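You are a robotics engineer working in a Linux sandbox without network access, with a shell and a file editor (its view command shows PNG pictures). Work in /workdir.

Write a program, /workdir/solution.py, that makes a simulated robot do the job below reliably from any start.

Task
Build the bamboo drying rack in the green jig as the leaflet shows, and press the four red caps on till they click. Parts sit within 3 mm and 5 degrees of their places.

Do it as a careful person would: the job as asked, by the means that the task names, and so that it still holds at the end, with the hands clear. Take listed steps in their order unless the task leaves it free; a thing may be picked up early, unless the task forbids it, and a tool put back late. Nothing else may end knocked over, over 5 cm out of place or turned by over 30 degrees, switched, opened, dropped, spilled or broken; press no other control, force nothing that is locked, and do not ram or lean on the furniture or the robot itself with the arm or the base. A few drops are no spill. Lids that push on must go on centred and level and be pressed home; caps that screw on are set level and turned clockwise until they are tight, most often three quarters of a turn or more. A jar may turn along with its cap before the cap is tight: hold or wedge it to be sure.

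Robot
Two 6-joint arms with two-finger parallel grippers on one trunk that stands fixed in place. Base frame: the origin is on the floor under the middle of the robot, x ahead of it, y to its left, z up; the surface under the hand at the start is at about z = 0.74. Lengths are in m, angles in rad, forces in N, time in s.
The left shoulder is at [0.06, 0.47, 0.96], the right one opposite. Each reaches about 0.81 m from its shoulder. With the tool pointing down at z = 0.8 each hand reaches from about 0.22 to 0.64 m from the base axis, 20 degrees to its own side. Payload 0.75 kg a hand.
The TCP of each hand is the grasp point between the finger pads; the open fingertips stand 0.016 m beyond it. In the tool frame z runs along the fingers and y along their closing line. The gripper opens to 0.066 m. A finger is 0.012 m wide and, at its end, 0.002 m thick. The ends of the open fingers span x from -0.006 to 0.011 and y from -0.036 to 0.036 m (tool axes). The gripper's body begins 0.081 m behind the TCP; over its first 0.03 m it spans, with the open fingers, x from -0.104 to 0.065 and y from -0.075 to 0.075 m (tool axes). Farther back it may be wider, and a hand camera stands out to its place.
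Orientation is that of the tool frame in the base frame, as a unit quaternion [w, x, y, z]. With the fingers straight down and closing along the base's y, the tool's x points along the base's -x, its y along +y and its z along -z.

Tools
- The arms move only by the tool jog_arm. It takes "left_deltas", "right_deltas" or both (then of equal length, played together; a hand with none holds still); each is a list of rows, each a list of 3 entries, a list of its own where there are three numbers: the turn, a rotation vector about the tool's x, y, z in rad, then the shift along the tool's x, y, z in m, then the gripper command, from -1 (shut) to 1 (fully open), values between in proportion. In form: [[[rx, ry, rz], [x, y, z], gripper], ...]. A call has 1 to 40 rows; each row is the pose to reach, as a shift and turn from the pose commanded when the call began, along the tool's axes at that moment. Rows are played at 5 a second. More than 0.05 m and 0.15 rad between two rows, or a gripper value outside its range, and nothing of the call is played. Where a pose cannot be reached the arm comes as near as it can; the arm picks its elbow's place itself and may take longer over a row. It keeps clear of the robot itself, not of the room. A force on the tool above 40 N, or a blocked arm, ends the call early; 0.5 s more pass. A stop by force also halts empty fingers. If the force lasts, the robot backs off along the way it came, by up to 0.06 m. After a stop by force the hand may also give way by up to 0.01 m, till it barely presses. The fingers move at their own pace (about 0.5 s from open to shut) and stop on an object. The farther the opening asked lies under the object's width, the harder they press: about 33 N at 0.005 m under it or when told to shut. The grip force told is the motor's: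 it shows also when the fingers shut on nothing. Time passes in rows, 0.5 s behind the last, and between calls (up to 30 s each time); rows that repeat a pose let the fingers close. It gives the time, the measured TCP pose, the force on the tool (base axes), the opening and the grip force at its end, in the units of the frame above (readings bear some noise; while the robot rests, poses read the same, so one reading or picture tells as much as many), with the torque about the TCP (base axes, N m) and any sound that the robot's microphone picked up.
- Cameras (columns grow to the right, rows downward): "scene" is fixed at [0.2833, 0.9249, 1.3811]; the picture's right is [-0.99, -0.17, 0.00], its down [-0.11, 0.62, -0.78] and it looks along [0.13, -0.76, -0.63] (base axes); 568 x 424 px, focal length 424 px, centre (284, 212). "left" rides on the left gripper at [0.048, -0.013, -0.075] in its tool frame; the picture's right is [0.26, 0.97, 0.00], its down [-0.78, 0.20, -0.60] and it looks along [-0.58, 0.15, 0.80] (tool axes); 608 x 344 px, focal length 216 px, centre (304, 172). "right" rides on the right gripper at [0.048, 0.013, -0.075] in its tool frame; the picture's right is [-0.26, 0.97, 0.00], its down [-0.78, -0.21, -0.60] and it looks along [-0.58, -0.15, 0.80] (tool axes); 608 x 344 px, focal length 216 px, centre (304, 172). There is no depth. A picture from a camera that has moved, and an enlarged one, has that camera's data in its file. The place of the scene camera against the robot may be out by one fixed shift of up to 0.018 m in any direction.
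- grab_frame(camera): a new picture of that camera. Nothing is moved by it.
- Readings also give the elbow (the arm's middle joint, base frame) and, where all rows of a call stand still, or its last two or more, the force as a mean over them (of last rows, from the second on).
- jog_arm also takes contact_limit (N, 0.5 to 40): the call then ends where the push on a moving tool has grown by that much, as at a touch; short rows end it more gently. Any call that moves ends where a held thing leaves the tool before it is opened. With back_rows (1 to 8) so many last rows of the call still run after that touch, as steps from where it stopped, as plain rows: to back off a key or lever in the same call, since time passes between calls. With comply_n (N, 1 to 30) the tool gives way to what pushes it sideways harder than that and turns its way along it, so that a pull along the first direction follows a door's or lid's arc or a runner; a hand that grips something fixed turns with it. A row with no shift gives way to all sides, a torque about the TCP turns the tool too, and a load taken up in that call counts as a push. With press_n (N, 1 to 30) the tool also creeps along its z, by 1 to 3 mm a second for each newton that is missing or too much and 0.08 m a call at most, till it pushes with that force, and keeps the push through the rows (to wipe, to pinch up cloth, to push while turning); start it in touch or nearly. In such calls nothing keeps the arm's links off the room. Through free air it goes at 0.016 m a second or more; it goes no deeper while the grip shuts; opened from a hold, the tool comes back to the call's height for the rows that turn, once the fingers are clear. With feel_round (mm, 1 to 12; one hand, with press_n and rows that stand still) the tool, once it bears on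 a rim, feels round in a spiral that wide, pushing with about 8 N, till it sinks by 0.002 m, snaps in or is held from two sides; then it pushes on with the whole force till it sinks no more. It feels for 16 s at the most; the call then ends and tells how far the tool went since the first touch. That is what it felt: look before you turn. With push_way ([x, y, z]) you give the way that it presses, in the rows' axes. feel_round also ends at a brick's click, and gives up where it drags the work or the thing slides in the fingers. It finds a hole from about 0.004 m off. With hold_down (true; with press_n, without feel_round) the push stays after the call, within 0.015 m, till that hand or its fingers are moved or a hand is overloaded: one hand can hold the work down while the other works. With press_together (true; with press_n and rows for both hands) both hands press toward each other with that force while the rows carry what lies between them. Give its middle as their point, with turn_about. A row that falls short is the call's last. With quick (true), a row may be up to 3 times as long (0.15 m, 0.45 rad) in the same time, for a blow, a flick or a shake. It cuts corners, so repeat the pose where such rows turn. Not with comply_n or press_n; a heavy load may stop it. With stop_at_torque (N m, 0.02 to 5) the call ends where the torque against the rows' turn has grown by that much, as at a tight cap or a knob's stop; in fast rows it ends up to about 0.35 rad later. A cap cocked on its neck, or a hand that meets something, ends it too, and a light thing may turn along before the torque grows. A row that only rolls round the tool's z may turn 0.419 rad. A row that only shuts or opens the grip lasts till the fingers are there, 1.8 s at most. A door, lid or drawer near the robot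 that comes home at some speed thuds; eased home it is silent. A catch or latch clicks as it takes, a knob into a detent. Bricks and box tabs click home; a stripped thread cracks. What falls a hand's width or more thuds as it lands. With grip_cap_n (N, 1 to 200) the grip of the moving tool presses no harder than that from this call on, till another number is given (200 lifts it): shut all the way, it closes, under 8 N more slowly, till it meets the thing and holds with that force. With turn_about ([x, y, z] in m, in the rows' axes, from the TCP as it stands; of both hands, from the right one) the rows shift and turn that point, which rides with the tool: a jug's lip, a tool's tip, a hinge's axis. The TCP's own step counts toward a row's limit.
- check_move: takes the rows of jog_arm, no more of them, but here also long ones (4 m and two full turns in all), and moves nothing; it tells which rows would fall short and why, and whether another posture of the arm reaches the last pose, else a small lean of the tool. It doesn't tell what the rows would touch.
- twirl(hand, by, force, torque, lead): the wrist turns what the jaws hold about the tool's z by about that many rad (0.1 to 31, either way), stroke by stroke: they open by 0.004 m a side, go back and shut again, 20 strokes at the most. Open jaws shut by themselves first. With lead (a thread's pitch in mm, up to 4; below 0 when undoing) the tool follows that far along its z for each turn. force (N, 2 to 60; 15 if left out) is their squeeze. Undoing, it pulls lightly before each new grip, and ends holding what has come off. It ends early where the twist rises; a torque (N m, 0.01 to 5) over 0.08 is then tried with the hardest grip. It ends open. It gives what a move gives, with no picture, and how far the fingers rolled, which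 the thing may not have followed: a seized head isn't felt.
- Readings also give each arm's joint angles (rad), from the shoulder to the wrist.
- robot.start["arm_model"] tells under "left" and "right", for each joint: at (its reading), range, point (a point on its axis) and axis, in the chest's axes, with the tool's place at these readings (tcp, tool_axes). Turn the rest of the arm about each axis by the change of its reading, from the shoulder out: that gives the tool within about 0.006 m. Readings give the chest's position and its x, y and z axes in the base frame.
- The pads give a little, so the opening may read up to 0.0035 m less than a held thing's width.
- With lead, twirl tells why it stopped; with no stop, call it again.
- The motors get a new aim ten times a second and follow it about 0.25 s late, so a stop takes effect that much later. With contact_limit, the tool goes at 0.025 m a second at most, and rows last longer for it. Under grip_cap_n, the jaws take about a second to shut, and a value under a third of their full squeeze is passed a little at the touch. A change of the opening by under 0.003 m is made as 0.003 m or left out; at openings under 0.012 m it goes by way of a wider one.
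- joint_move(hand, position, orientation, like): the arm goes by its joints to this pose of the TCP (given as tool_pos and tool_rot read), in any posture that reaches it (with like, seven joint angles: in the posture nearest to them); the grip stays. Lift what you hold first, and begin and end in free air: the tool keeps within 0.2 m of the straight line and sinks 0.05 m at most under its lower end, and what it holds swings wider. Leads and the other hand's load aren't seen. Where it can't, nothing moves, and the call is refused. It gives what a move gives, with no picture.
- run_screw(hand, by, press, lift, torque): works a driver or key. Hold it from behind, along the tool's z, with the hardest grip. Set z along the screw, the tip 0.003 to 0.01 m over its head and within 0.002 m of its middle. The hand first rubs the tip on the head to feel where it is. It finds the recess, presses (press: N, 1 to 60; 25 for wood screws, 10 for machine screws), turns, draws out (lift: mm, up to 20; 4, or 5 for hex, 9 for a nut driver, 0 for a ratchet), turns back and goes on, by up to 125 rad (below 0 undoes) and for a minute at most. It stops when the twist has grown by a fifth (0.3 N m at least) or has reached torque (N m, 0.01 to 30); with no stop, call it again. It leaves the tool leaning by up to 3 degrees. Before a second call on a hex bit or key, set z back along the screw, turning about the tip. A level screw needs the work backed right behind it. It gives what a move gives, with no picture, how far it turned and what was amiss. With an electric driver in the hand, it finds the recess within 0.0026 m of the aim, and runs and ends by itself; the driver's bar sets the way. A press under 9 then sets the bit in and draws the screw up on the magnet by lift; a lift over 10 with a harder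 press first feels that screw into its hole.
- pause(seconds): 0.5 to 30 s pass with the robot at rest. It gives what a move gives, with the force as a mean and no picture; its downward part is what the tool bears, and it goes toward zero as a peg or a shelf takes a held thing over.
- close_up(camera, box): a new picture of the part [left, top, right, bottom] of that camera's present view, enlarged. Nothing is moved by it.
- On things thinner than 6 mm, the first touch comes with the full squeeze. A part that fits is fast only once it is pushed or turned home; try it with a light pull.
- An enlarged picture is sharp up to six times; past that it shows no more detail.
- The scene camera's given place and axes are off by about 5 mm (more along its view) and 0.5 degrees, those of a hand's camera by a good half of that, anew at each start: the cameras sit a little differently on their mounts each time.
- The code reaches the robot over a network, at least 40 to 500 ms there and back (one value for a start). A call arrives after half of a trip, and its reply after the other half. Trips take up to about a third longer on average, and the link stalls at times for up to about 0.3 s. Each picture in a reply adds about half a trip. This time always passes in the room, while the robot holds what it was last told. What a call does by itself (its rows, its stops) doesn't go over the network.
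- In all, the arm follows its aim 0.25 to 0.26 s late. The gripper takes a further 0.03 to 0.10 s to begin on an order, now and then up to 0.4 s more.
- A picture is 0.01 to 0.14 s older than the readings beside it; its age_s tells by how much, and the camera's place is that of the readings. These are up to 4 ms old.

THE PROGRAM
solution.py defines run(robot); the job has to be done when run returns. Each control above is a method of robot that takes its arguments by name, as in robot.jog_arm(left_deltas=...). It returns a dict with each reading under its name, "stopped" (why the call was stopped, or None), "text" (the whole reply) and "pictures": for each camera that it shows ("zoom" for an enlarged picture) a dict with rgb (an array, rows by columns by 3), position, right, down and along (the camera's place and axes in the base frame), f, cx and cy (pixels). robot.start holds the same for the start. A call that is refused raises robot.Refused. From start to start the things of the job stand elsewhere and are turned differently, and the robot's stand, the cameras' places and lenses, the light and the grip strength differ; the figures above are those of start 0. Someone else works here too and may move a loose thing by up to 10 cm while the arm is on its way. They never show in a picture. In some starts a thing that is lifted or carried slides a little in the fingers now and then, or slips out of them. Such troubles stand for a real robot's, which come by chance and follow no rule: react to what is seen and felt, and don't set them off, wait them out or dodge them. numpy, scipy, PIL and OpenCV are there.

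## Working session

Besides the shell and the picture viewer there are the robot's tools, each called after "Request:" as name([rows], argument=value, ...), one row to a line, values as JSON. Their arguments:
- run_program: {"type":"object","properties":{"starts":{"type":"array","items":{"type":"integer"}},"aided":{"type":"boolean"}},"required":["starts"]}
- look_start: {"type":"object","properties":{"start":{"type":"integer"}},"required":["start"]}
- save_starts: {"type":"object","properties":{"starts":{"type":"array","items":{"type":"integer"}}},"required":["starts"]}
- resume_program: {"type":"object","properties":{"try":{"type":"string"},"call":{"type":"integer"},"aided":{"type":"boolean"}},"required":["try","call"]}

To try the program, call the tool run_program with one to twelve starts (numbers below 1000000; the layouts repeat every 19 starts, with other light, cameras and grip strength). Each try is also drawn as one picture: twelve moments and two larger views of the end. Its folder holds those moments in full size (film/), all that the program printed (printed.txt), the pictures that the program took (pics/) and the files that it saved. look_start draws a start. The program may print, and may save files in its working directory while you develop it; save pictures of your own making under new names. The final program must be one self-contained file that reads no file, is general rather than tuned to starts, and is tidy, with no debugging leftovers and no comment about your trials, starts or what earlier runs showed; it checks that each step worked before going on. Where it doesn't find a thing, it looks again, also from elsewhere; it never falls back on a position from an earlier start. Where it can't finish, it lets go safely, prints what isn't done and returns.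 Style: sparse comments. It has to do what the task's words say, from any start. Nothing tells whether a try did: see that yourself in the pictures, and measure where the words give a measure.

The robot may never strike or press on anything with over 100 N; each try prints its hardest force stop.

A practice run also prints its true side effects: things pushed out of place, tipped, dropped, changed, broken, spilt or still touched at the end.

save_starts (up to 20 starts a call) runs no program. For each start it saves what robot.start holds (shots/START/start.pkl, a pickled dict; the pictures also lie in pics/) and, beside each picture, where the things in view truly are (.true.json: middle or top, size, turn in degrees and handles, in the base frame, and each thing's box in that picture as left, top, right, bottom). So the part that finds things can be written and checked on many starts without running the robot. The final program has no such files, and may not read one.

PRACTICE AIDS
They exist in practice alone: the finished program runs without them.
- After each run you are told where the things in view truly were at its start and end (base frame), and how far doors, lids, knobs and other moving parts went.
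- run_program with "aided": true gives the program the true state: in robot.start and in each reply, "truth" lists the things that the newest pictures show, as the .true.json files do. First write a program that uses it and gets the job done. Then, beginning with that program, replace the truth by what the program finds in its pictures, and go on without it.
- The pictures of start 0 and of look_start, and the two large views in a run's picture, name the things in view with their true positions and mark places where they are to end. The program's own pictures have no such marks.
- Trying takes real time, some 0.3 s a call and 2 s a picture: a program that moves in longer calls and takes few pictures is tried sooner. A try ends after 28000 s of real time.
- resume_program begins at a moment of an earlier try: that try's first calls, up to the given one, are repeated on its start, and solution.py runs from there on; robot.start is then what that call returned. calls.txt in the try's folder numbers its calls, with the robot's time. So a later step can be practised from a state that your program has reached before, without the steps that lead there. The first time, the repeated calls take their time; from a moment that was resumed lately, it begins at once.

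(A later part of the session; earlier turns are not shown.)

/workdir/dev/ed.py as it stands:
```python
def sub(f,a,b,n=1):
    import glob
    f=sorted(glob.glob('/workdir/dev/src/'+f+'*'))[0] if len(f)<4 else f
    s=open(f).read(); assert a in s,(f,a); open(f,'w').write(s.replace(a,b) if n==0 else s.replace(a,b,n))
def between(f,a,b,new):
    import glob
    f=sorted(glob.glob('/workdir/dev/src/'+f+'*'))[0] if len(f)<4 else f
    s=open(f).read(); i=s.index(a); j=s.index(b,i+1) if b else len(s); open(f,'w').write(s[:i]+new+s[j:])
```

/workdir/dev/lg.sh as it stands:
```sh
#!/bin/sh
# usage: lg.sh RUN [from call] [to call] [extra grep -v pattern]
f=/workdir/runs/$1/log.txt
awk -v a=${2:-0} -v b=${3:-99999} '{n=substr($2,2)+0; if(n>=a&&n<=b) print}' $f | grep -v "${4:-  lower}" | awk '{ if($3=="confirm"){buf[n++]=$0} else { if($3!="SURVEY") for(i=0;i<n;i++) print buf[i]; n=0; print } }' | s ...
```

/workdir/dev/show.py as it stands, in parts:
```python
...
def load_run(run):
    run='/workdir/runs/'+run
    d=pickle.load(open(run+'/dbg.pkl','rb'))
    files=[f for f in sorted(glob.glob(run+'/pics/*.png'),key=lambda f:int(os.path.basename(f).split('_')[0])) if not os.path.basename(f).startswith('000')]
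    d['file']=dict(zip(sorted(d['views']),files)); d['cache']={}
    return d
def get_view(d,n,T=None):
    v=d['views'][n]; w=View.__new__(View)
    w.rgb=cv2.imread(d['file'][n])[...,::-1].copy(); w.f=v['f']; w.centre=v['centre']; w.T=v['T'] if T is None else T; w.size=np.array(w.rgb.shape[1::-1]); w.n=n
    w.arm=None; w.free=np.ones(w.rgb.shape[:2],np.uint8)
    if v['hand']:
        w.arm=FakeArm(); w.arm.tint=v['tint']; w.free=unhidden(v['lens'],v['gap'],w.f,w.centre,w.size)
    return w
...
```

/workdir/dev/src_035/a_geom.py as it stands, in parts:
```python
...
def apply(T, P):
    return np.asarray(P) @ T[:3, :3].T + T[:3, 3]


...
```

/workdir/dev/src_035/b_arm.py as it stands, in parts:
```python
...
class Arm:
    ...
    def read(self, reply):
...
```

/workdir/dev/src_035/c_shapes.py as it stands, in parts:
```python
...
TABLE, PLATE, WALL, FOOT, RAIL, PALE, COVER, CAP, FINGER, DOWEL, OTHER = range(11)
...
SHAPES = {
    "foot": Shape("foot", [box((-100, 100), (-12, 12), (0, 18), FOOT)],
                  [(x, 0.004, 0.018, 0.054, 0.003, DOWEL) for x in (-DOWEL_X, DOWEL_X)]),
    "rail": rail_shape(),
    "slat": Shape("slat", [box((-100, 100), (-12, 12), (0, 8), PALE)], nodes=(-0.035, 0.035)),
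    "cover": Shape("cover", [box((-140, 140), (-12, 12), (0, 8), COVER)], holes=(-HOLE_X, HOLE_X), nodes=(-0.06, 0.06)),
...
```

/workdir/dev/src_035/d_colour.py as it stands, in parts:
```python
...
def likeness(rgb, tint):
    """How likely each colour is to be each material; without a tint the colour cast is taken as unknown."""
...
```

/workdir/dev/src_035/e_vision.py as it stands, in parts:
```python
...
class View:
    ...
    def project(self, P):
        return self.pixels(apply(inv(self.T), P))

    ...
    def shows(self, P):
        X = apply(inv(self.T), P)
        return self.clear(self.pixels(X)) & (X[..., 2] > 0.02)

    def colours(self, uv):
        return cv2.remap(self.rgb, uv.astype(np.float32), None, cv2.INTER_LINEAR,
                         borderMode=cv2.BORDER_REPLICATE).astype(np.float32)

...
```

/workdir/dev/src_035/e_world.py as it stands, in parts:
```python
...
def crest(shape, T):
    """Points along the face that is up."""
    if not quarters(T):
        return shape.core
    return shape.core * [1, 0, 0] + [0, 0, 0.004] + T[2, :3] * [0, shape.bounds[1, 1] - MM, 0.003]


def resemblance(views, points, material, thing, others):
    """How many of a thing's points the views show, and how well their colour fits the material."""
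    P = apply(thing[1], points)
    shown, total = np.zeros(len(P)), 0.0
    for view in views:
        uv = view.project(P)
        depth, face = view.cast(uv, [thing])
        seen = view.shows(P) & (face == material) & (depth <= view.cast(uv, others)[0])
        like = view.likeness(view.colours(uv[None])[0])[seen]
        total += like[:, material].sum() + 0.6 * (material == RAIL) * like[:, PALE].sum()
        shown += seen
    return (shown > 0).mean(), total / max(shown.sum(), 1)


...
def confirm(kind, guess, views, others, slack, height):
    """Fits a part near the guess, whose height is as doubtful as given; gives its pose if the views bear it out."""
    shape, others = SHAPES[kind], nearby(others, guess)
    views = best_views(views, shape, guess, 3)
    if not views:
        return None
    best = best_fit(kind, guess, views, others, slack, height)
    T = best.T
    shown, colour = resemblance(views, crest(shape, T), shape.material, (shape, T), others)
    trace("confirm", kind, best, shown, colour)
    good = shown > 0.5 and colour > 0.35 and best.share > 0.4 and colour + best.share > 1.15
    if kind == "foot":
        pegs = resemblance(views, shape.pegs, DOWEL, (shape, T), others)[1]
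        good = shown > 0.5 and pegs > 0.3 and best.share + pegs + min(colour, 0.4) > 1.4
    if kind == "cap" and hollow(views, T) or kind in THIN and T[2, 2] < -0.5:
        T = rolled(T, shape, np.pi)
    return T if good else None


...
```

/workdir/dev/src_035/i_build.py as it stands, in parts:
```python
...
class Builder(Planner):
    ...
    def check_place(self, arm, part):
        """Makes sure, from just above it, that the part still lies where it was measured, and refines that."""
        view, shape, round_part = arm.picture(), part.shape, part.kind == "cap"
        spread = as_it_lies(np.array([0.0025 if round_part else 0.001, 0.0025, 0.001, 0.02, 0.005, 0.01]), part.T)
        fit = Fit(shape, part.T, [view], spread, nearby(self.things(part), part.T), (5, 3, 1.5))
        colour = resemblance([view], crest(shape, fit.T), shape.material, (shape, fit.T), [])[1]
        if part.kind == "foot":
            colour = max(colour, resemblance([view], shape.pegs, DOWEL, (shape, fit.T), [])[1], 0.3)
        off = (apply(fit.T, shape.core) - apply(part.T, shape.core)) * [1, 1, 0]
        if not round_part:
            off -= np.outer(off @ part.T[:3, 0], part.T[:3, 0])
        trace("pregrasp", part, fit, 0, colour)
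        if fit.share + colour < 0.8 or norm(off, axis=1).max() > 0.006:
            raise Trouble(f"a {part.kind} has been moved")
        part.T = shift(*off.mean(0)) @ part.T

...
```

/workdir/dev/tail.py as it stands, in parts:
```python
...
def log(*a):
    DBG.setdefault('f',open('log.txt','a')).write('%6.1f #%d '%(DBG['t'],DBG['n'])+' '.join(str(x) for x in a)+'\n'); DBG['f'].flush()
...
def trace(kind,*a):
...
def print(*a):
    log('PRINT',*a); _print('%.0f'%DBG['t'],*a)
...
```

```bash
cd /workdir; sed -n 290,560p dev/src/i_build.py; cat dev/tail.py
```

```text
        arm.move(shift(z=0.006 + RUN_UP) @ self.tipped(end, held, corner)[0], pace=0.015)
        held, off = self.sight(arm, part)
        path = self.tipped(off @ end, held, corner)
        self.lower(arm, path[0])
        self.origin = None
        toward = unit((path[1] - path[0])[:3, 3] * [1, 1, 0])
        for T, (*_, push, weight) in zip(path[1:], SLIDE[1:]):
            self.bear(arm, T, push * toward - [0, 0, weight])
            trace("slide", arm, T)
        return inv(off) @ arm.tool @ held

    def press(self, arm, goal):
        """Pushes straight down, harder and harder, till the cap clicks."""
        for push in (9, 13, 17, 22, 27, 32, 0):
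            push *= not clicked(arm) and arm.tool[2, 3] > goal[2, 3] - 3 * MM
            self.bear(arm, shift(z=arm.tool[2, 3] - goal[2, 3]) @ goal, [0, 0, -push])
            trace("press", arm, goal)
            if not push:
                return clicked(arm)

    def insert(self, arm, part, end, held):
        """Lowers the part into its seat; where it stays on the rim, lifts it and tries again."""
        kind, entry, origin = part.kind, ENTRY[part.kind], self.origin
        arm.heard = ""
        for aside in (np.zeros(2), next(self.search), next(self.search)):
            above = shift(z=entry + RUN_UP) @ end @ inv(held)
            arm.move(shift(z=0.02) @ above, above, pace=0.01)
            held, off = self.sight(arm, part)
            seat = off @ end
            aside = aside - 0.4 * MM * unit(arm.tool[:2, 3] - arm.shoulder[:2])
            self.lower(arm, shift(*aside) @ seat @ inv(held), entry + 0.5 * MM, MM)
            self.origin = None
            entered, held = self.stir(arm, part, shift(z=entry) @ seat, held)
            goal = shift(z=2 * MM * (kind == "cover")) @ seat @ inv(held)
            if entered:
                arm.take_up((0, 0, -1))
                left = self.lower(arm, goal, 1 * MM)
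                if left > 2 * MM:
                    left = self.sink(arm, goal)
                trace("peck", kind, "in", left)
                if kind == "cap":
                    held = self.in_hand(arm, part, arm.picture())
                if left < min(entry - 4 * MM, 8 * MM) and (kind != "cap" or (arm.tool @ held)[2, 2] > COCKED):
                    if kind == "cap":
                        self.press(arm, goal)
                    return inv(off) @ arm.tool @ held
            self.draw_out(arm, shift(z=entry + 2 * MM) @ arm.tool if kind == "cap" else shift(z=entry + 6 * MM) @ goal)
            self.origin = origin
        raise Trouble(f"a {kind} did not go in")

    def centre(self, arm, part, end):
        """Slides a slat along its notches to the middle."""
        held = inv(arm.tool) @ part.T
        for left in range(4, -1, -1):
            arm.take_up()
            miss = (end - arm.tool @ held)[:3, 3] @ end[:3, 0]
            trace("lower", arm, miss * end[:3, 0], np.zeros(3), 2)
            if not left or abs(miss) < 0.7 * MM:
                break
            self.slide(arm, shift(*miss * end[:3, 0]) @ arm.tool)
        return arm.tool @ held

    def fit_in(self, part, way):
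        arm = way.arm
        self.bring(arm, shift(z=ENTRY[part.kind] + 0.05) @ way.end @ inv(self.held))
        held = self.in_hand(arm, part, arm.picture())
        part.T = (self.slide_in if part.kind == "foot" else self.insert)(arm, part, way.end, held)
        if part.kind == "slat":
            part.T = self.centre(arm, part, way.end)
        else:
            arm.take_up()
        part.clicked = clicked(arm)
        trace("seated", arm, part, way.end)
        self.let_go(arm, min(way.opening, 0.04))

    def press_home(self, arm, part):
        """Presses with the shut fingertips on a cap that stands on its dowel."""
        tools = part.T @ shift(z=0.013) @ grips("cap")[0]
        goal = tools[(grips("cap")[1] + arm.effort(tools)).argmin()]
        self.take_over(arm)
        arm.opening, arm.heard = 0, ""
        self.travel(arm, shift(z=0.025) @ goal, self.clear_height)
        self.lower(arm, goal)
        part.clicked = self.press(arm, goal)
        self.rise(arm)

    def sits(self, part, seat, lengthwise=3.5 * MM):
        T = inv(self.jig @ seat) @ part.T
        x, y, z = np.abs(T[:3, 3])
        if part.kind == "cap":
            return max(x, y, z) < 3 * MM
        half = part.shape.length / 2
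        highest = T[2, 3] + half * abs(T[2, 0]) + HALF_WIDTH * abs(T[2, 1])
        return x < lengthwise and max(y + half * abs(T[1, 0]), z, highest) < 3.5 * MM

    def refine(self, part, guess, views):
        """Fits a part that is known to lie flat in its seat."""
        spread = np.array([(3 if part.kind == "slat" else 0.7) * MM, 0.7 * MM, 0.2 * MM, 0.002, 0.001, 0.004])
        others = nearby(self.things(part), guess)
        part.T = Fit(part.shape, guess, views, spread, others, (2, 1), part.T, 0.2 * MM).T

    def judge(self, part, seat, views):
        """Measures a part that lies at the seat; it counts as placed if it sits there."""
        left_at, part.seat = part.T, None
        part.T = target = min(variants(part.kind, self.target(part.kind, seat)), key=lambda T: norm(T - left_at))
        self.measure(part, views, left_at)
        if self.sits(part, seat):
            self.refine(part, target, views)
            if part.kind != "slat" or abs((inv(target) @ part.T)[0, 3]) < self.play:
                part.seat = seat
        trace("verify", self, part, seat)

    def follow_guides(self, views):
        """Feet and rails have some play, so they are measured again."""
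        for part in self.placed("foot") + self.placed("rail"):
            self.refine(part, part.T, views)

    def verify(self, arm, part, seat):
        views = self.views_of(arm, part)
        for view in views:
            self.anchor(view, part)
        self.judge(part, seat, views)
        if part.placed and part.kind in ("rail", "slat", "cover"):
            self.follow_guides(views)

    def review(self):
        """Looks the rack over; a slat or a top part that has left its seat counts as loose again."""
        placed = [part for kind in SHAPES for part in self.placed(kind)]
        if not placed:
            return
        points = apply(self.jig, [(x, y, 0.03) for x in np.linspace(-0.1, 0.1, 5) for y in np.linspace(-0.14, 0.14, 5)])
        arm = self.nearest_arm(self.jig[:3, 3])
        views = [self.look(arm, points, side, 0.25) for side in ((0, 0.3, 1), (-0.3, 0, 1), (0, -0.3, 1))]
        for view in views:
            self.anchor(view, *placed)
        self.follow_guides(views)
        for part in placed:
            if part.kind in ("slat", placed[-1].kind):
                with suppress(Trouble):
                    self.judge(part, part.seat, views)

    def choose(self, kind, target):
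        for wide in (None, False, True):
            if wide is not None:
                self.survey(wide, [(kind, target)])
            if self.loose(kind):
                parts = [part for part in self.loose(kind) if overlap(target, part.T, kind)] or self.loose(kind)
                ways = [(self.direct(part, target), part) for part in parts]
                return min(ways, key=lambda w: w[0].cost if w[0] else 100 + norm(w[1].middle - target[:3, 3]))
        raise Missing(f"no {kind} was found")

    def step(self, kind, seat):
        """Brings one part a step nearer to the seat."""
        target = self.target(kind, seat)
        way, part = self.choose(kind, target)
        arm = way.arm if way else self.nearest_arm(part.middle)
        if norm(part.T[:3, 3] - target[:3, 3]) < (0.008 if kind == "cap" else 0.005):
            if kind == "cap" and not part.clicked:
                self.press_home(arm, part)
            self.verify(arm, part, seat)
        else:
            self.measure(part, self.views_of(arm, part, heading(part.T @ way.grip) + np.pi if way else None))
        if part.placed:
            return
        way = self.direct(part, target, self.grip_costs(part))
        trace("way", part, way, "direct")
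        if way and kind == "slat" and self.sits(part, seat, 0.012):
            self.grasp(part, way)
            part.T = self.centre(way.arm, part, way.end)
            self.let_go(way.arm, min(way.opening, 0.04))
        elif kind == "slat" and self.placed("cover"):
            raise Trouble("a slat is out of place under the covers")
        elif way:
            self.pick(part, way)
            self.fit_in(part, way)
        if way:
            if kind != "cap" or part.clicked:
                self.verify(way.arm, part, seat)
        else:
            self.pass_on(part, target)

    def pass_on(self, part, target):
        way = self.detour(part, target, self.grip_costs(part))
        trace("way", part, way, "relay")
        if way is None:
            raise Trouble(f"a {part.kind} is out of reach")
        self.pick(part, way)
        (self.topple if quarters(part.T) else self.lay_down)(part, way)

    def fetch_ahead(self):
        """Brings near those caps that the rack would put out of reach."""
        for part in self.loose("cap"):
            if self.carry(part, part.T, variants("cap", part.T), later=True):
                continue
            try:
                self.measure(part, self.views_of(self.nearest_arm(part.middle), part))
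                self.pass_on(part, self.jig @ SEATS[-1][1])
            except Trouble as trouble:
                print(f"Trouble: {trouble}.")
                self.free_hands()

    def free_hands(self):
        """Puts back what is still held, unless it has entered its seat; opens both hands and raises them."""
        for arm in self.arms.values():
            for attempt in range(4):
                try:
                    if arm.opening == 0 and arm.gap > 0.003 and self.origin is not None and attempt < 2:
                        self.bring(arm, shift(z=0.04) @ self.origin)
                        self.lower(arm, self.origin)
                    if arm.opening == 0:
                        arm.set_fingers(0.04)
                    if arm.tool[2, 3] < self.clear_height - 0.02:
                        arm.nudge([0, 0, self.clear_height - arm.command[2, 3]], rows=8)
                    break
                except Trouble as trouble:
                    print(f"Trouble: {trouble}.")

    def open_seats(self, count=None):
        return [(kind, seat) for kind, seat in SEATS[:count] if not any(part.seat is seat for part in self.parts)]

    def fill(self, count):
        """Fills the first so many seats in their order."""
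        tries, lost = Counter(), False
        while self.open_seats(count):
            kind, seat = self.open_seats(count)[0]
            tries[id(seat)] += 1
            if tries[id(seat)] > 12:
                raise Missing(f"a {kind} could not be seated")
            try:
                if lost:
                    self.free_hands()
                    self.review()
                    self.survey(expected=[(kind, self.jig @ seat)])
                lost = False
                self.step(*self.open_seats(count)[0])
            except Trouble as trouble:
                print(f"Trouble: {trouble}.")
                lost = True

    def build(self):
        self.find_jig()
        self.calibrate()
        self.survey()
        self.fetch_ahead()
        for count in (sum(kind in ("foot", "rail", "slat") for kind, _ in SEATS), len(SEATS)):
            for self.play in np.array([1.3, 1.6, 1.9, 2.2]) * MM:
                self.fill(count)
                self.review()
                if not self.open_seats(count):
                    break
        self.fill(len(SEATS))


def run(robot):
    builder = Builder(robot)
    try:
        builder.build()
    except (Trouble, Missing, robot.Refused) as trouble:
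        print(f"Stopped: {trouble}. Not done: {', '.join(kind for kind, _ in builder.open_seats())}.")
        builder.free_hands()
    for arm in builder.arms.values():
        builder.park(arm)


import pickle, time, traceback, sys
np.set_printoptions(precision=1,suppress=True,linewidth=200)
DBG=dict(t=0,n=0,views=[],fits=[],stop=None)
def log(*a):
    DBG.setdefault('f',open('log.txt','a')).write('%6.1f #%d '%(DBG['t'],DBG['n'])+' '.join(str(x) for x in a)+'\n'); DBG['f'].flush()
def six(T):
    v=untwist(T); return '%s mm %s deg'%(v[:3]*1e3,v[3:]/DEG)
def where(T): return '%s yaw %.1f roll %.1f pitch %.1f'%(T[:3,3]*1e3,heading(T)/DEG,roll_of(T)/DEG,np.arcsin(T[2,0])/DEG)
KIND={'dowelled foot':'foot','notched rail':'rail','green cover strip':'cover','bamboo slat':'slat','dowel cap':'cap'}
def compare(what,part,T):
    if not DBG.get('truth'): return
    c=apply(T,[0,0,{'foot':.027}.get(part.kind,part.shape.height/2)])
    DBG.setdefault('cmp',[]).append((DBG['n'],what,part.kind,c,heading(T),[(t['centre'],t['yaw']) for t in DBG['truth'] if KIND.get(t['name'])==part.kind]))
def trace(kind,*a):
    if kind=='view':
        a[0].n=DBG['n']; DBG['views'].append(a[0])
    elif kind=='fit':
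        f=a[0]; f.id=len(DBG['fits'])
        DBG['fits'].append(dict(T=f.T,share=f.share,pieces=[(s.name,o) for s,o in a[1]],views=[(v.n,v.T,v.f,v.centre) for v in a[2]],matches=[m[1].astype(np.float32) for m in a[3]],errors=a[4]))
    elif kind=='jog':
        r=a[1]; DBG['t']=r['t']
        extra=[l for l in r['text'].splitlines() if not l.startswith(('left_','right_','chest','t:'))]
        if r['stopped'] or any('sound' in l or 'click' in l or 'thud' in l or 'hear' in l for l in extra): log('TEXT',r['stopped'],extra)
    elif kind in('played','short'):
        arm,r,path=a; DBG.setdefault('joints',[]).append((DBG['n'],arm.hand,arm.solve(arm.command,arm.q)[0],arm.q,arm.trail.copy(),arm.load(arm.q),arm.gap,sys._getframe(2).f_code.co_name+'/'+sys._getframe(3).f_code.co_name+'/'+sys._getframe(4).f_code.co_name,arm.tool)); d=untwist(inv(arm.command)@arm.fk(arm.q))
        if kind=='short' or (norm(d[:3])>0.03 and len(path)>3) or norm(d[3:])>0.08:
            log('OFF',arm.hand,six(inv(arm.command)@arm.fk(arm.q)),'q',arm.q.round(2).tolist(),'rows',len(path),[l for l in r['text'].splitlines() if not l.startswith(('left_','right_','chest','t:'))])
            DBG.setdefault('paths',{})[DBG['n']]=path
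    elif kind=='adjust':
        e,r=a
        if len(e.sightings)>19: log('adjust',len(e.sightings),'cost %.0f'%r.cost,where(e.jig),*[(x.cal[:6]/DEG) for x in e.arms.values()])
    elif kind=='confirm': log('confirm',a[0],'fit',a[1].id,where(a[1].T),'share %.2f shown %.2f colour %.2f'%(a[1].share,a[2],a[3]))
    elif kind=='hollow': log('  hollow %.0f %.0f'%a)
    elif kind=='survey': log('SURVEY',{k:len(a[0].loose(k)) for k in SHAPES})
    elif kind=='lower': log('  lower',a[1]*1e3,(a[2]/DEG).round(2).tolist(),'lag %.1f free %.1f'%(a[0].lag*1e3,a[3]),'F',a[0].force)
    elif kind=='wiggle': log('  wiggle',a[2]*1e3,six(inv(a[1])@a[0].tool),'lag %.1f'%(a[0].lag*1e3))
    elif kind=='slide': log('  slide',(a[0].tool[:3,3]-a[1][:3,3])*1e3,rotvec(a[0].tool[:3,:3]@a[1][:3,:3].T)/DEG,'lag %.1f'%(a[0].lag*1e3),'F',a[0].force)
    elif kind=='seated': log('seated',a[1].kind,where(inv(a[2])@a[1].T),'lag %.1f'%(a[0].lag*1e3))
    elif kind=='peck': log('PECK',a[0],a[1],'left %.1f'%(a[2]*1e3))
    elif kind=='press': log('  press',(a[0].tool[:3,3]-a[1][:3,3])*1e3,'lag %.1f'%(a[0].lag*1e3),'F',a[0].force,'gap %.1f'%(a[0].gap*1e3),a[0].heard)
    elif kind=='pregrasp': log('pregrasp fit',a[1].id,six(inv(a[0].T)@a[1].T),'share %.2f shown %.2f colour %.2f'%(a[1].share,a[2],a[3]))
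    elif kind=='picked': log('picked',a[1].kind,'gap %.1f'%(a[0].gap*1e3))
    elif kind=='in_hand': log(a[0],'fit',a[1].id,six(inv(a[2])@a[1].T),'share %.2f n %d'%(a[1].share,a[1].support))
    elif kind=='anchor':
        log('anchor',six(inv(a[1])@a[0]@a[1])); compare('sight',a[2],inv(a[0]@a[1])@a[3])
    elif kind=='verify':
        log('VERIFY',a[1].kind,a[1].placed,where(inv(a[0].jig@a[2])@a[1].T)); compare('verify',a[1],inv(a[0].jig)@a[1].T)
    elif kind=='way':
        w=a[1]
        if w: log('WAY',a[2],a[0].kind,where(a[0].T),w.arm.hand,'cost %.1f'%w.cost,'lean %.0f'%(np.arccos(-w.grip[2,2])/DEG),'at',w.grip[:3,3]*1e3,'open',w.opening,'->',where(w.end))
_print=print
def print(*a):
    log('PRINT',*a); _print('%.0f'%DBG['t'],*a)
class Counting:
    def __init__(s,r): s.r=r; s.start=r.start; s.Refused=r.Refused
    def __getattr__(s,k):
        def f(**kw):
            DBG['n']+=1
            if DBG['n']>LIMIT: raise SystemExit
            r=getattr(s.r,k)(**kw)
            if r.get('truth'):
                DBG['truth']=r['truth']; DBG.setdefault('truths',{})[DBG['n']]=[(t['name'],t['centre'],t.get('yaw'),t.get('tilt')) for t in r['truth']]
            return r
        return f
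LIMIT=2500
_run=run
def run(robot):
    t0=time.process_time()
    try: _run(Counting(robot))
    except SystemExit: _print('call limit')
    except Exception: _print(traceback.format_exc()[-900:])
    _print('cpu %.0f'%(time.process_time()-t0))
    pickle.dump(dict(joints=DBG.get('joints'),cmp=DBG.get('cmp'),truths=DBG.get('truths'),paths=DBG.get('paths'),fits=DBG['fits'],views={v.n:dict(f=v.f,centre=v.centre,T=v.T,gap=getattr(v,'gap',0),hand=v.arm.hand if v.arm else None,tint=v.arm.tint if v.arm else None,lens=v.arm.lens() if v.arm else None) for v in DBG['views']}),open('dbg.pkl','wb'))
```

```bash
cd /workdir; ls runs | tail -20; cat dev/ev.sh; for r in runs/03[0-5]*; do f=$(find $r -name log.txt | head -1); [ -n "$f" ] && awk -v r=$r '/WAY/{k=$5} /pregrasp/{print r,k,$2,$(NF-4),$NF}' $f; done | awk '$4+$5<1.45' | sort -k2,2 -k5,5n
```

```text
028_start27
028_start29
028_start33
028_start34
029_start0
029_start9
030_start0
030_start9
031_start0
032_start0
032_start9
033_start24
033_start29
033_start33
033_start34
034_start34
035_start20
035_start26
035_start29
035_start34
#!/bin/sh
# unusual events of runs
for r in "$@"; do echo "== $r"; /workdir/dev/lg.sh $r 0 9000 | grep -E "PRINT|VERIFY .* False|LOOSE (10|5)|TEXT stopped|SURVEY|press .*gap 0.0 $" | sed "s/SURVEY {.*'foot': \(.\), 'rail': \(.\), 'slat': \(.\), 'cover': \(.\), 'cap': \(.\)}/SURVEY \1\2\3\4\5/; s/the commanded.*//; s/ roll.*pitch.*//; s/ mm .* deg//" | cut -c1-100 | awk '{printf "%s | ", $0} END{print ""}'
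awk '/ anchor /{a++} /PECK .* stirred/{n++} /PECK .* in left/{printf "%s%d ", substr($4,1,2), n; n=0} END{print ""}' /workdir/runs/$r/log.txt; done
runs/032_start9 cap #191 0.32 0.94
runs/035_start34 slat #681 0.81 0.15
runs/033_start29 slat #637 0.77 0.21
runs/033_start34 slat #550 0.93 0.22
runs/035_start29 slat #607 0.61 0.23
runs/035_start20 slat #658 0.99 0.25
runs/033_start33 slat #705 0.98 0.41
```

```bash
cd /workdir; for x in "035_start34 681" "033_start29 637" "033_start34 550" "035_start29 607" "035_start20 658" "033_start33 705"; do set -- $x; echo "== $x"; dev/lg.sh $1 $(($2-4)) $(($2+1)) | grep -E "WAY|pregrasp" | cut -c1-200; done; cat dev/show.py | head -40
```

```text
== 035_start34 681
#679 WAY relay slat [377.2 -132.5 751.7] yaw -7.1 roll -0.2 pitch 0.0 right cost 1.9 lean 15 at [-3.1 0. 18. ] open 0.044 -> [414.6 -5.1 750.4] yaw 0.5 roll 0.0 pitch 0.0
#681 pregrasp fit 320 [-0.8 -0.3 0.6] mm [-0.2 0.1 0.1] deg share 0.81 shown 0.00 colour 0.15
== 033_start29 637
#635 WAY relay slat [415.6 -297. 747.5] yaw -7.5 roll 12.7 pitch -1.8 right cost 3.3 lean 5 at [-1. 0. 17.5] open 0.044 -> [422.2 -56.9 753.4] yaw -0.6 roll 0.0 pitch 0.0
#637 pregrasp fit 282 [2.5 1.7 1.2] mm [-1.2 0.2 -0.2] deg share 0.77 shown 0.00 colour 0.21
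== 033_start34 550
#548 WAY relay slat [377.5 -132.2 752.1] yaw -7.1 roll -0.3 pitch 0.0 right cost 2.7 lean 25 at [-5.1 0. 18. ] open 0.044 -> [417.7 42.4 749.1] yaw -0.9 roll 0.0 pitch 0.
#550 pregrasp fit 288 [-1.5 -1.3 0.6] mm [-0.4 0.2 0. ] deg share 0.93 shown 0.00 colour 0.22
== 035_start29 607
#605 WAY relay slat [414.8 -297.6 747.1] yaw -7.5 roll 12.6 pitch -1.8 right cost 3.3 lean 5 at [-1. 0. 17.5] open 0.044 -> [422.7 -56.4 752.8] yaw -0.6 roll 0.0 pitch 0.
#607 pregrasp fit 285 [-0.4 -1.3 1. ] mm [-1.1 0.1 0.9] deg share 0.61 shown 0.00 colour 0.23
== 035_start20 658
#656 WAY direct slat [409.4 -303.6 755.1] yaw -0.0 roll -0.2 pitch -0.0 right cost 2.5 lean 15 at [-24.1 0. 18. ] open 0.044 -> [410.5 36.5 779.7] yaw 1.0 roll 0.0 pitch 
#658 pregrasp fit 305 [-1.2 0.2 0.4] mm [-0.1 0. -0.1] deg share 0.99 shown 0.00 colour 0.25
== 033_start33 705
#703 WAY relay slat [367.8 -337.3 747.5] yaw -0.2 roll 37.0 pitch -0.1 right cost 2.0 lean 0 at [0. 0. 17.] open 0.044 -> [433.2 -155. 752.1] yaw -1.2 roll 0.0 pitch 0.0
#705 pregrasp fit 299 [-0.3 -0.6 0.6] mm [-0.1 -0.2 0.2] deg share 0.98 shown 0.00 colour 0.41
# usage: show.py RUN fit ids... [c = class map]
exec(open('/workdir/dev/lib.py').read())
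def load_run(run):
    run='/workdir/runs/'+run
    d=pickle.load(open(run+'/dbg.pkl','rb'))
    files=[f for f in sorted(glob.glob(run+'/pics/*.png'),key=lambda f:int(os.path.basename(f).split('_')[0])) if not os.path.basename(f).startswith('000')]
    d['file']=dict(zip(sorted(d['views']),files)); d['cache']={}
    return d
def get_view(d,n,T=None):
    v=d['views'][n]; w=View.__new__(View)
    w.rgb=cv2.imread(d['file'][n])[...,::-1].copy(); w.f=v['f']; w.centre=v['centre']; w.T=v['T'] if T is None else T; w.size=np.array(w.rgb.shape[1::-1]); w.n=n
    w.arm=None; w.free=np.ones(w.rgb.shape[:2],np.uint8)
    if v['hand']:
        w.arm=FakeArm(); w.arm.tint=v['tint']; w.free=unhidden(v['lens'],v['gap'],w.f,w.centre,w.size)
    return w
def shape_of(n): return JIG if n=='jig' else SHAPES[n]
if __name__=='__main__':
    d=load_run(sys.argv[1]); ims=[]; cm='c' in sys.argv
    for a in sys.argv[2:]:
        if a=='c': continue
        if a[0]=='#': ims.append(get_view(d,int(a[1:])).rgb); continue
        f=d['fits'][int(a)]
        for (n,T,_,_),m,e in zip(f['views'],f['matches'],f['errors']):
            im=overlay(get_view(d,n,T),shape_of(f['pieces'][0][0]),shift(*e[:3])@f['T'],(None,m),cm=cm)
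            cv2.putText(im,'%s #%d'%(a,n),(4,14),0,.5,(255,255,255)); ims.append(im)
    save(ims,cols=2 if len(ims)<5 else 3,scale=1 if len(ims)<5 else .8)
```

```bash
cd /workdir; python dev/show.py 035_start29 285 '#607' && cp pics/a.png pics/b.png; python dev/show.py 035_start20 305 '#658'; python - <<'E'
import cv2,numpy as np
a=cv2.imread('/workdir/pics/a.png');b=cv2.imread('/workdir/pics/b.png')
cv2.imwrite('/workdir/pics/a.png',np.vstack([b,a]))
E
```

```text
(no output)
```

View /workdir/pics/a.png

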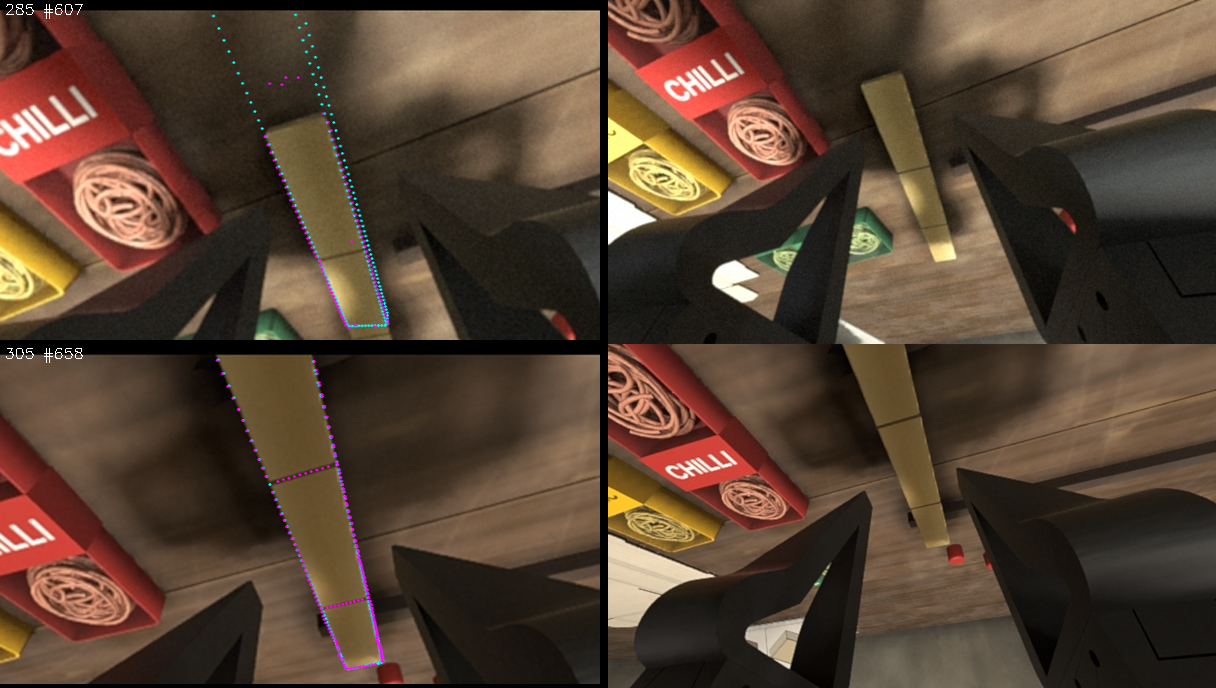

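```bash
cd /workdir; for r in runs/02[4-9]* runs/03[0-5]*; do f=$r/log.txt; [ -f "$f" ] && awk -v r=$r '/WAY/{k=$5} /pregrasp/{print r,k,$2,$(NF-4),$NF}' $f; done > /tmp/pg.txt; wc -l /tmp/pg.txt; awk '$4<0.8' /tmp/pg.txt | sort -k2,2 -k4,4n
```

```text
500 /tmp/pg.txt
runs/026_start4 cap #882 0.00 0.00
runs/032_start9 cap #191 0.32 0.94
runs/032_start0 cap #191 0.74 1.00
runs/028_start29 cover #773 0.01 0.00
runs/028_start34 cover #952 0.44 0.44
runs/028_start29 cover #933 0.72 0.86
runs/033_start29 cover #878 0.74 0.99
runs/028_start34 cover #900 0.75 0.98
runs/033_start29 cover #950 0.76 0.99
runs/028_start29 cover #809 0.77 0.86
runs/027_start6 foot #122 0.42 0.97
runs/026_start0 foot #373 0.58 0.99
runs/035_start26 foot #164 0.62 0.94
runs/026_start0 foot #557 0.63 0.99
runs/026_start3 foot #81 0.64 0.99
runs/024_start0 foot #285 0.65 0.76
runs/026_start0 foot #187 0.65 0.99
runs/026_start0 foot #435 0.66 0.99
runs/026_start2 foot #81 0.66 0.92
runs/026_start4 foot #122 0.66 0.99
runs/027_start6 foot #81 0.66 0.99
runs/024_start3 foot #158 0.67 0.82
runs/025_start1 foot #120 0.67 0.94
runs/025_start3 foot #325 0.67 0.79
runs/027_start2 foot #123 0.67 0.96
runs/027_start2 foot #81 0.67 0.97
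runs/024_start0 foot #126 0.68 0.68
runs/027_start18 foot #207 0.68 1.00
runs/028_start27 foot #123 0.68 0.99
runs/025_start3 foot #81 0.69 0.58
runs/026_start0 foot #248 0.69 0.99
runs/028_start34 foot #263 0.69 1.00
runs/024_start3 foot #81 0.70 0.56
runs/026_start0 foot #81 0.70 1.00
runs/026_start3 foot #161 0.70 0.97
runs/033_start33 foot #133 0.70 0.99
runs/024_start0 foot #81 0.71 0.40
runs/026_start4 foot #81 0.71 0.99
runs/025_start5 foot #242 0.72 0.41
runs/028_start33 foot #176 0.72 0.92
runs/033_start29 foot #164 0.72 0.99
runs/035_start29 foot #168 0.72 0.99
runs/027_start18 foot #290 0.73 0.99
runs/028_start29 foot #164 0.73 0.99
runs/033_start24 foot #160 0.73 1.00
runs/035_start26 foot #201 0.73 1.00
runs/025_start3 foot #128 0.74 0.95
runs/026_start0 foot #496 0.74 0.99
runs/026_start2 foot #170 0.74 0.96
runs/024_start1 foot #120 0.75 0.94
runs/025_start3 foot #163 0.75 0.93
runs/026_start0 foot #312 0.75 0.99
runs/027_start11 foot #123 0.75 0.99
runs/028_start27 foot #168 0.75 0.97
runs/028_start29 foot #123 0.75 0.88
runs/027_start18 foot #128 0.76 0.93
runs/033_start33 foot #175 0.76 0.95
runs/035_start20 foot #124 0.76 0.99
runs/035_start34 foot #259 0.76 0.99
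runs/028_start27 foot #81 0.77 1.00
runs/033_start24 foot #80 0.77 0.88
runs/033_start29 foot #123 0.77 0.92
runs/035_start26 foot #83 0.77 1.00
runs/035_start29 foot #128 0.77 0.93
runs/035_start34 foot #178 0.77 1.00
runs/026_start0 foot #125 0.78 0.99
runs/027_start11 foot #81 0.78 0.99
runs/027_start2 foot #157 0.78 0.99
runs/025_start5 foot #121 0.79 0.86
runs/028_start33 foot #213 0.79 0.99
runs/024_start0 rail #325 0.06 0.33
runs/024_start0 rail #664 0.70 0.80
runs/035_start29 slat #607 0.61 0.23
runs/028_start34 slat #635 0.63 0.15
runs/028_start34 slat #704 0.71 0.16
runs/028_start33 slat #1108 0.77 0.00
runs/033_start29 slat #637 0.77 0.21
runs/035_start29 slat #646 0.77 0.90
runs/028_start33 slat #1073 0.79 0.00
```

```bash
cd /workdir; cat > dev/t_bare.py <<'E'
import sys,re
sys.argv=['x']
src=open('/workdir/dev/show.py').read().split("if __name__")[0]
exec(src)
for run in sorted(glob.glob('/workdir/runs/02[6-8]*')+glob.glob('/workdir/runs/03[35]*')):
    name=os.path.basename(run)
    if not os.path.exists(run+'/dbg.pkl'): continue
    d=load_run(name)
    for l in open(run+'/log.txt'):
        m=re.search(r'#(\d+) pregrasp fit (\d+).*share (\S+) .*colour (\S+)',l)
        if not m: continue
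        f=d['fits'][int(m[2])]; kind=f['pieces'][0][0]; sh=SHAPES[kind]
        n,T,_,_=f['views'][0]
        try: v=get_view(d,n,T)
        except Exception as e: continue
        P=apply(f['T'],crest(sh,f['T']))
        s=v.shows(P)
        if not s.any(): print(name,kind,n,'none shown'); continue
        like=v.likeness(v.colours(v.project(P)[None])[0,s])
        b=like[:,TABLE].mean(); b2=like[:,[TABLE,FOOT]].sum(1).mean()
        if kind!='foot' and b2>0.08: print(name,kind,n,'share',m[3],'col',m[4],'table %.2f table+foot %.2f n %d'%(b,b2,s.sum()))
E
python dev/t_bare.py 2>&1 | tail -50
```

```text
026_start4 cap 882 share 0.00 col 0.00 table 0.96 table+foot 0.98 n 40
028_start29 slat 612 share 0.89 col 0.27 table 0.00 table+foot 0.08 n 31
028_start29 cover 773 share 0.01 col 0.00 table 0.73 table+foot 0.74 n 31
028_start33 slat 728 share 0.96 col 0.38 table 0.01 table+foot 0.14 n 32
028_start33 slat 1073 share 0.79 col 0.00 table 0.07 table+foot 0.08 n 32
028_start34 slat 635 share 0.63 col 0.15 table 0.01 table+foot 0.13 n 29
028_start34 slat 704 share 0.71 col 0.16 table 0.01 table+foot 0.13 n 29
028_start34 cover 952 share 0.44 col 0.44 table 0.37 table+foot 0.39 n 32
033_start29 slat 637 share 0.77 col 0.21 table 0.00 table+foot 0.11 n 31
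033_start33 slat 705 share 0.98 col 0.41 table 0.01 table+foot 0.10 n 32
033_start34 slat 550 share 0.93 col 0.22 table 0.01 table+foot 0.13 n 28
035_start29 slat 607 share 0.61 col 0.23 table 0.17 table+foot 0.19 n 31
035_start34 slat 681 share 0.81 col 0.15 table 0.00 table+foot 0.09 n 29
```

```bash
cd /workdir; python - <<'E'
exec(open('dev/ed.py').read())
sub('i_','''        colour = resemblance([view], crest(shape, fit.T), shape.material, (shape, fit.T), [])[1]
        if part.kind == "foot":
            colour = max(colour, resemblance([view], shape.pegs, DOWEL, (shape, fit.T), [])[1], 0.3)
''','''        colours = resemblance([view], crest(shape, fit.T), shape.material, (shape, fit.T), [])[1]
        colour, bare = colours[shape.material], colours[TABLE]
        if part.kind == "foot":
            colour, bare = max(colour, resemblance([view], shape.pegs, DOWEL, (shape, fit.T), [])[1][DOWEL], 0.3), 0
''')
sub('i_','if fit.share + colour < 0.8 or norm','if fit.share + colour < 0.75 or bare > 0.12 or norm')
sub('i_','trace("pregrasp", part, fit, 0, colour)','trace("pregrasp", part, fit, bare, colour)')
f='/workdir/dev/src/e_world.py'
sub(f,'''    """How many of a thing's points the views show, and how well their colour fits the material."""
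    P = apply(thing[1], points)
    shown, total = np.zeros(len(P)), 0.0
''','''    """How many of a thing's points of that material the views show, and how well their colour fits each material."""
    P = apply(thing[1], points)
    shown, total = np.zeros(len(P)), np.zeros(OTHER + 1)
''')
sub(f,'''        like = view.likeness(view.colours(uv[None])[0])[seen]
        total += like[:, material].sum() + 0.6 * (material == RAIL) * like[:, PALE].sum()
        shown += seen
''','''        total += view.likeness(view.colours(uv[None])[0])[seen].sum(0)
        shown += seen
    total[RAIL] += 0.6 * total[PALE]
''')
sub(f,'''    shown, colour = resemblance(views, crest(shape, T), shape.material, (shape, T), others)
''','''    shown, colours = resemblance(views, crest(shape, T), shape.material, (shape, T), others)
    colour = colours[shape.material]
''')
sub(f,'''pegs = resemblance(views, shape.pegs, DOWEL, (shape, T), others)[1]''','''pegs = resemblance(views, shape.pegs, DOWEL, (shape, T), others)[1][DOWEL]''')
E
grep -n "resemblance" dev/src/*.py dev/*.py | grep -v "^dev/src_"; dev/build.sh
```

```text
dev/src/e_world.py:27:def resemblance(views, points, material, thing, others):
dev/src/e_world.py:143:    shown, colours = resemblance(views, crest(shape, T), shape.material, (shape, T), others)
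dev/src/e_world.py:148:        pegs = resemblance(views, shape.pegs, DOWEL, (shape, T), others)[1][DOWEL]
dev/src/i_build.py:160:        colours = resemblance([view], crest(shape, fit.T), shape.material, (shape, fit.T), [])[1]
dev/src/i_build.py:163:            colour, bare = max(colour, resemblance([view], shape.pegs, DOWEL, (shape, fit.T), [])[1][DOWEL], 0.3), 0
```

Request:
run_program(starts=[28,31,32,35], aided=true)

```text
start 28: the program ran to its end; ended at 1349 s after 970 calls; force stops 0; side effects: none; picture: runs/036_start28/film.png
truly, at the start (base frame, m): dowelled foot middle [0.618, 0.14, 0.767], turned 21.0 degrees; notched rail middle [0.494, 0.33, 0.748], turned -1.0 degrees; green cover strip middle [0.435, 0.437, 0.756], turned 0.0 degrees; dowelled foot middle [0.618, -0.098, 0.767], turned 18.0 degrees; notched rail middle [0.453, 0.39, 0.748], turned 3.0 degrees; green cover strip middle [0.436, 0.485, 0.756], turned 4.0 degrees; bamboo slat middle [0.385, -0.09, 0.756], turned -1.0 degrees; bamboo slat middle [0.408, -0.146, 0.756], turned 1.0 degrees; bamboo slat middle [0.408, -0.201, 0.756], turned 1.0 degrees; bamboo slat middle [0.403, -0.254, 0.756], turned 4.0 degrees; bamboo slat middle [0.463, -0.307, 0.756], turned 4.0 degrees; dowel cap middle [0.666, -0.322, 0.749], turned -45.0 degrees; dowel cap middle [0.543, 0.113, 0.749], turned 81.0 degrees; dowel cap middle [0.544, -0.225, 0.749], turned 40.0 degrees; dowel cap middle [0.626, -0.261, 0.749], turned 19.0 degrees; noodle cracker box right side middle [0.325, -0.778, 0.741], turned to 0.0 degrees (shut 90.0, open 0.0)
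truly, at the end (base frame, m): dowelled foot middle [0.409, -0.008, 0.779], turned 90.0 degrees; notched rail middle [0.335, 0.114, 0.778], turned -90.0 degrees; green cover strip middle [0.335, 0.114, 0.79], turned -90.0 degrees; dowelled foot middle [0.411, 0.236, 0.779], turned 90.0 degrees; notched rail middle [0.485, 0.114, 0.778], turned -90.0 degrees; green cover strip middle [0.485, 0.114, 0.79], turned -90.0 degrees; bamboo slat middle [0.409, 0.198, 0.782], turned 0.0 degrees; bamboo slat middle [0.41, 0.156, 0.782], turned 0.0 degrees; bamboo slat middle [0.41, 0.114, 0.782], turned 0.0 degrees; bamboo slat middle [0.41, 0.072, 0.782], turned -180.0 degrees; bamboo slat middle [0.41, 0.03, 0.782], turned 0.0 degrees; dowel cap middle [0.334, -0.008, 0.803], turned 3.0 degrees; dowel cap middle [0.486, 0.236, 0.803], turned 56.0 degrees; dowel cap middle [0.336, 0.236, 0.803], turned 107.0 degrees; dowel cap middle [0.484, -0.008, 0.803], turned 36.0 degrees; yellow cracker pack middle [0.36, -0.515, 0.75], turned 2.0 degrees
truly, parts that move: noodle cracker box right side turns from 90 (shut) to 0 (open) degrees: 0 at the start, 0 to 0 on the way, 0 at the end
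cpu 93

start 31: the program ran to its end; ended at 51 s after 28 calls; force stops 0; side effects: none; picture: runs/036_start31/film.png
truly, at the start (base frame, m): dowelled foot middle [0.567, 0.186, 0.767], turned -3.0 degrees; notched rail middle [0.417, 0.329, 0.748], turned 0.0 degrees; green cover strip middle [0.467, 0.434, 0.756], turned 4.0 degrees; dowelled foot middle [0.637, 0.26, 0.767], turned -174.0 degrees; notched rail middle [0.415, 0.371, 0.748], turned 0.0 degrees; green cover strip middle [0.435, 0.493, 0.756], turned 0.0 degrees; bamboo slat middle [0.418, -0.073, 0.756], turned 1.0 degrees; bamboo slat middle [0.463, -0.132, 0.756], turned -3.0 degrees; bamboo slat middle [0.398, -0.191, 0.756], turned -8.0 degrees; bamboo slat middle [0.408, -0.251, 0.756], turned -2.0 degrees; bamboo slat middle [0.424, -0.297, 0.756], turned -2.0 degrees; dowel cap middle [0.599, -0.032, 0.749], turned 80.0 degrees; dowel cap middle [0.593, -0.14, 0.749], turned -95.0 degrees; dowel cap middle [0.556, -0.301, 0.749], turned 124.0 degrees; dowel cap middle [0.564, -0.344, 0.749], turned 44.0 degrees; red cracker pack middle [0.36, -0.425, 0.75], turned -2.0 degrees
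truly, at the end (base frame, m): dowelled foot middle [0.567, 0.186, 0.767], turned -3.0 degrees; notched rail middle [0.417, 0.329, 0.748], turned 0.0 degrees; green cover strip middle [0.467, 0.434, 0.756], turned 4.0 degrees; dowelled foot middle [0.637, 0.26, 0.767], turned -174.0 degrees; notched rail middle [0.415, 0.371, 0.748], turned 0.0 degrees; green cover strip middle [0.435, 0.493, 0.756], turned 0.0 degrees; bamboo slat middle [0.418, -0.073, 0.756], turned 1.0 degrees; bamboo slat middle [0.463, -0.132, 0.756], turned -3.0 degrees; bamboo slat middle [0.398, -0.191, 0.756], turned -8.0 degrees; bamboo slat middle [0.408, -0.251, 0.756], turned -2.0 degrees; bamboo slat middle [0.424, -0.297, 0.756], turned -2.0 degrees; dowel cap middle [0.599, -0.032, 0.749], turned 80.0 degrees; dowel cap middle [0.593, -0.14, 0.749], turned -95.0 degrees; dowel cap middle [0.556, -0.301, 0.749], turned 124.0 degrees; dowel cap middle [0.564, -0.344, 0.749], turned 44.0 degrees; yellow cracker pack middle [0.36, -0.515, 0.75], turned 2.0 degrees
47 Stopped: the left camera could not make out the jig. Not done: foot, foot, rail, rail, slat, slat, slat, slat, slat, cover, cover, cap, cap, cap, cap.
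cpu 6

start 32: the program ran to its end; ended at 2532 s after 1580 calls; force stops 0; side effects: none; picture: runs/036_start32/film.png
truly, at the start (base frame, m): dowelled foot middle [0.612, 0.151, 0.767], turned -29.0 degrees; notched rail middle [0.414, 0.362, 0.748], turned 4.0 degrees; green cover strip middle [0.436, 0.493, 0.756], turned -1.0 degrees; dowelled foot middle [0.462, -0.304, 0.767], turned 87.0 degrees; notched rail middle [0.405, 0.424, 0.748], turned -2.0 degrees; green cover strip middle [0.507, 0.557, 0.756], turned -8.0 degrees; bamboo slat middle [0.391, -0.036, 0.756], turned -5.0 degrees; bamboo slat middle [0.405, -0.096, 0.756], turned 0.0 degrees; bamboo slat middle [0.42, -0.159, 0.756], turned -2.0 degrees; bamboo slat middle [0.48, -0.204, 0.755], turned 1.0 degrees; bamboo slat middle [0.405, -0.258, 0.756], turned 0.0 degrees; dowel cap middle [0.563, -0.009, 0.749], turned 87.0 degrees; dowel cap middle [0.543, -0.07, 0.749], turned 52.0 degrees; dowel cap middle [0.639, -0.272, 0.749], turned 92.0 degrees; dowel cap middle [0.553, -0.156, 0.749], turned 175.0 degrees; red cracker pack middle [0.36, -0.375, 0.75], turned -2.0 degrees
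truly, at the end (base frame, m): dowelled foot middle [0.409, 0.287, 0.779], turned -90.0 degrees; notched rail middle [0.334, 0.165, 0.778], turned -90.0 degrees; green cover strip middle [0.484, 0.164, 0.79], turned -90.0 degrees; dowelled foot middle [0.409, 0.043, 0.779], turned 90.0 degrees; notched rail middle [0.484, 0.165, 0.778], turned -90.0 degrees; green cover strip middle [0.335, 0.165, 0.79], turned -90.0 degrees; bamboo slat middle [0.41, 0.249, 0.782], turned 0.0 degrees; bamboo slat middle [0.409, 0.207, 0.782], turned 0.0 degrees; bamboo slat middle [0.408, 0.165, 0.782], turned 0.0 degrees; bamboo slat middle [0.409, 0.123, 0.782], turned 0.0 degrees; bamboo slat middle [0.408, 0.081, 0.782], turned 180.0 degrees; dowel cap middle [0.484, 0.287, 0.803], turned 88.0 degrees; dowel cap middle [0.484, 0.043, 0.803], turned 150.0 degrees; yellow cracker pack middle [0.36, -0.465, 0.75], turned 2.0 degrees; red cracker pack middle [0.36, -0.375, 0.75], turned -2.0 degrees; noodle cracker box right front ear middle [0.324, -0.616, 0.741], turned to -0.0 degrees (shut 90.0, open 0.0)
truly, parts that move: noodle cracker box inner wall turns from 90 (shut) to 0 (open) degrees: -0 at the start, -0 to -0 on the way, -0 at the end; noodle cracker box front wall turns from 90 (shut) to 0 (open) degrees: -0 at the start, -0 to -0 on the way, -0 at the end; noodle cracker box wall top turns from 90 (shut) to 0 (open) degrees: -0 at the start, -0 to -0 on the way, -0 at the end; noodle cracker box right front ear turns from 90 (shut) to 0 (open) degrees: -0 at the start, -0 to -0 on the way, -0 at the end
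2000 Trouble: a slat is out of place under the covers.
2072 Trouble: a slat is out of place under the covers.
2144 Trouble: a slat is out of place under the covers.
2244 Trouble: a slat is out of place under the covers.
2316 Trouble: a slat is out of place under the covers.
2388 Trouble: a slat is out of place under the covers.
cpu 208

start 35: the program ran to its end; ended at 1620 s after 1109 calls; force stops 0; side effects: none; picture: runs/036_start35/film.png
truly, at the start (base frame, m): dowelled foot middle [0.566, 0.323, 0.767], turned -168.0 degrees; notched rail middle [0.364, 0.387, 0.748], turned 0.0 degrees; green cover strip middle [0.388, 0.486, 0.756], turned 0.0 degrees; dowelled foot middle [0.542, -0.035, 0.767], turned 2.0 degrees; notched rail middle [0.34, 0.439, 0.748], turned 3.0 degrees; green cover strip middle [0.475, 0.547, 0.756], turned 2.0 degrees; bamboo slat middle [0.374, -0.036, 0.756], turned -6.0 degrees; bamboo slat middle [0.357, -0.087, 0.756], turned 0.0 degrees; bamboo slat middle [0.371, -0.145, 0.756], turned 1.0 degrees; bamboo slat middle [0.346, -0.19, 0.756], turned -2.0 degrees; bamboo slat middle [0.352, -0.275, 0.756], turned -11.0 degrees; dowel cap middle [0.62, -0.026, 0.749], turned 119.0 degrees; dowel cap middle [0.616, -0.156, 0.749], turned -24.0 degrees; dowel cap middle [0.503, -0.185, 0.749], turned 160.0 degrees; dowel cap middle [0.554, -0.211, 0.749], turned -102.0 degrees; red cracker pack middle [0.31, -0.375, 0.75], turned -2.0 degrees
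truly, at the end (base frame, m): dowelled foot middle [0.359, 0.042, 0.779], turned -90.0 degrees; notched rail middle [0.285, 0.164, 0.778], turned -90.0 degrees; green cover strip middle [0.435, 0.164, 0.79], turned -90.0 degrees; dowelled foot middle [0.359, 0.287, 0.779], turned 90.0 degrees; notched rail middle [0.434, 0.164, 0.778], turned -90.0 degrees; green cover strip middle [0.285, 0.164, 0.79], turned -90.0 degrees; bamboo slat middle [0.36, 0.248, 0.782], turned 0.0 degrees; bamboo slat middle [0.359, 0.207, 0.782], turned 0.0 degrees; bamboo slat middle [0.359, 0.164, 0.782], turned 0.0 degrees; bamboo slat middle [0.359, 0.122, 0.782], turned 0.0 degrees; bamboo slat middle [0.358, 0.08, 0.782], turned -1.0 degrees; dowel cap middle [0.434, 0.286, 0.803], turned -124.0 degrees; dowel cap middle [0.284, 0.042, 0.803], turned 16.0 degrees; dowel cap middle [0.284, 0.287, 0.803], turned -106.0 degrees; dowel cap middle [0.434, 0.042, 0.803], turned -34.0 degrees; yellow cracker pack middle [0.31, -0.465, 0.75], turned 2.0 degrees
truly, parts that move: noodle cracker box inner wall turns from 90 (shut) to 0 (open) degrees: -0 at the start, -0 to -0 on the way, -0 at the end
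410 Trouble: a rail has been moved.
cpu 118
```

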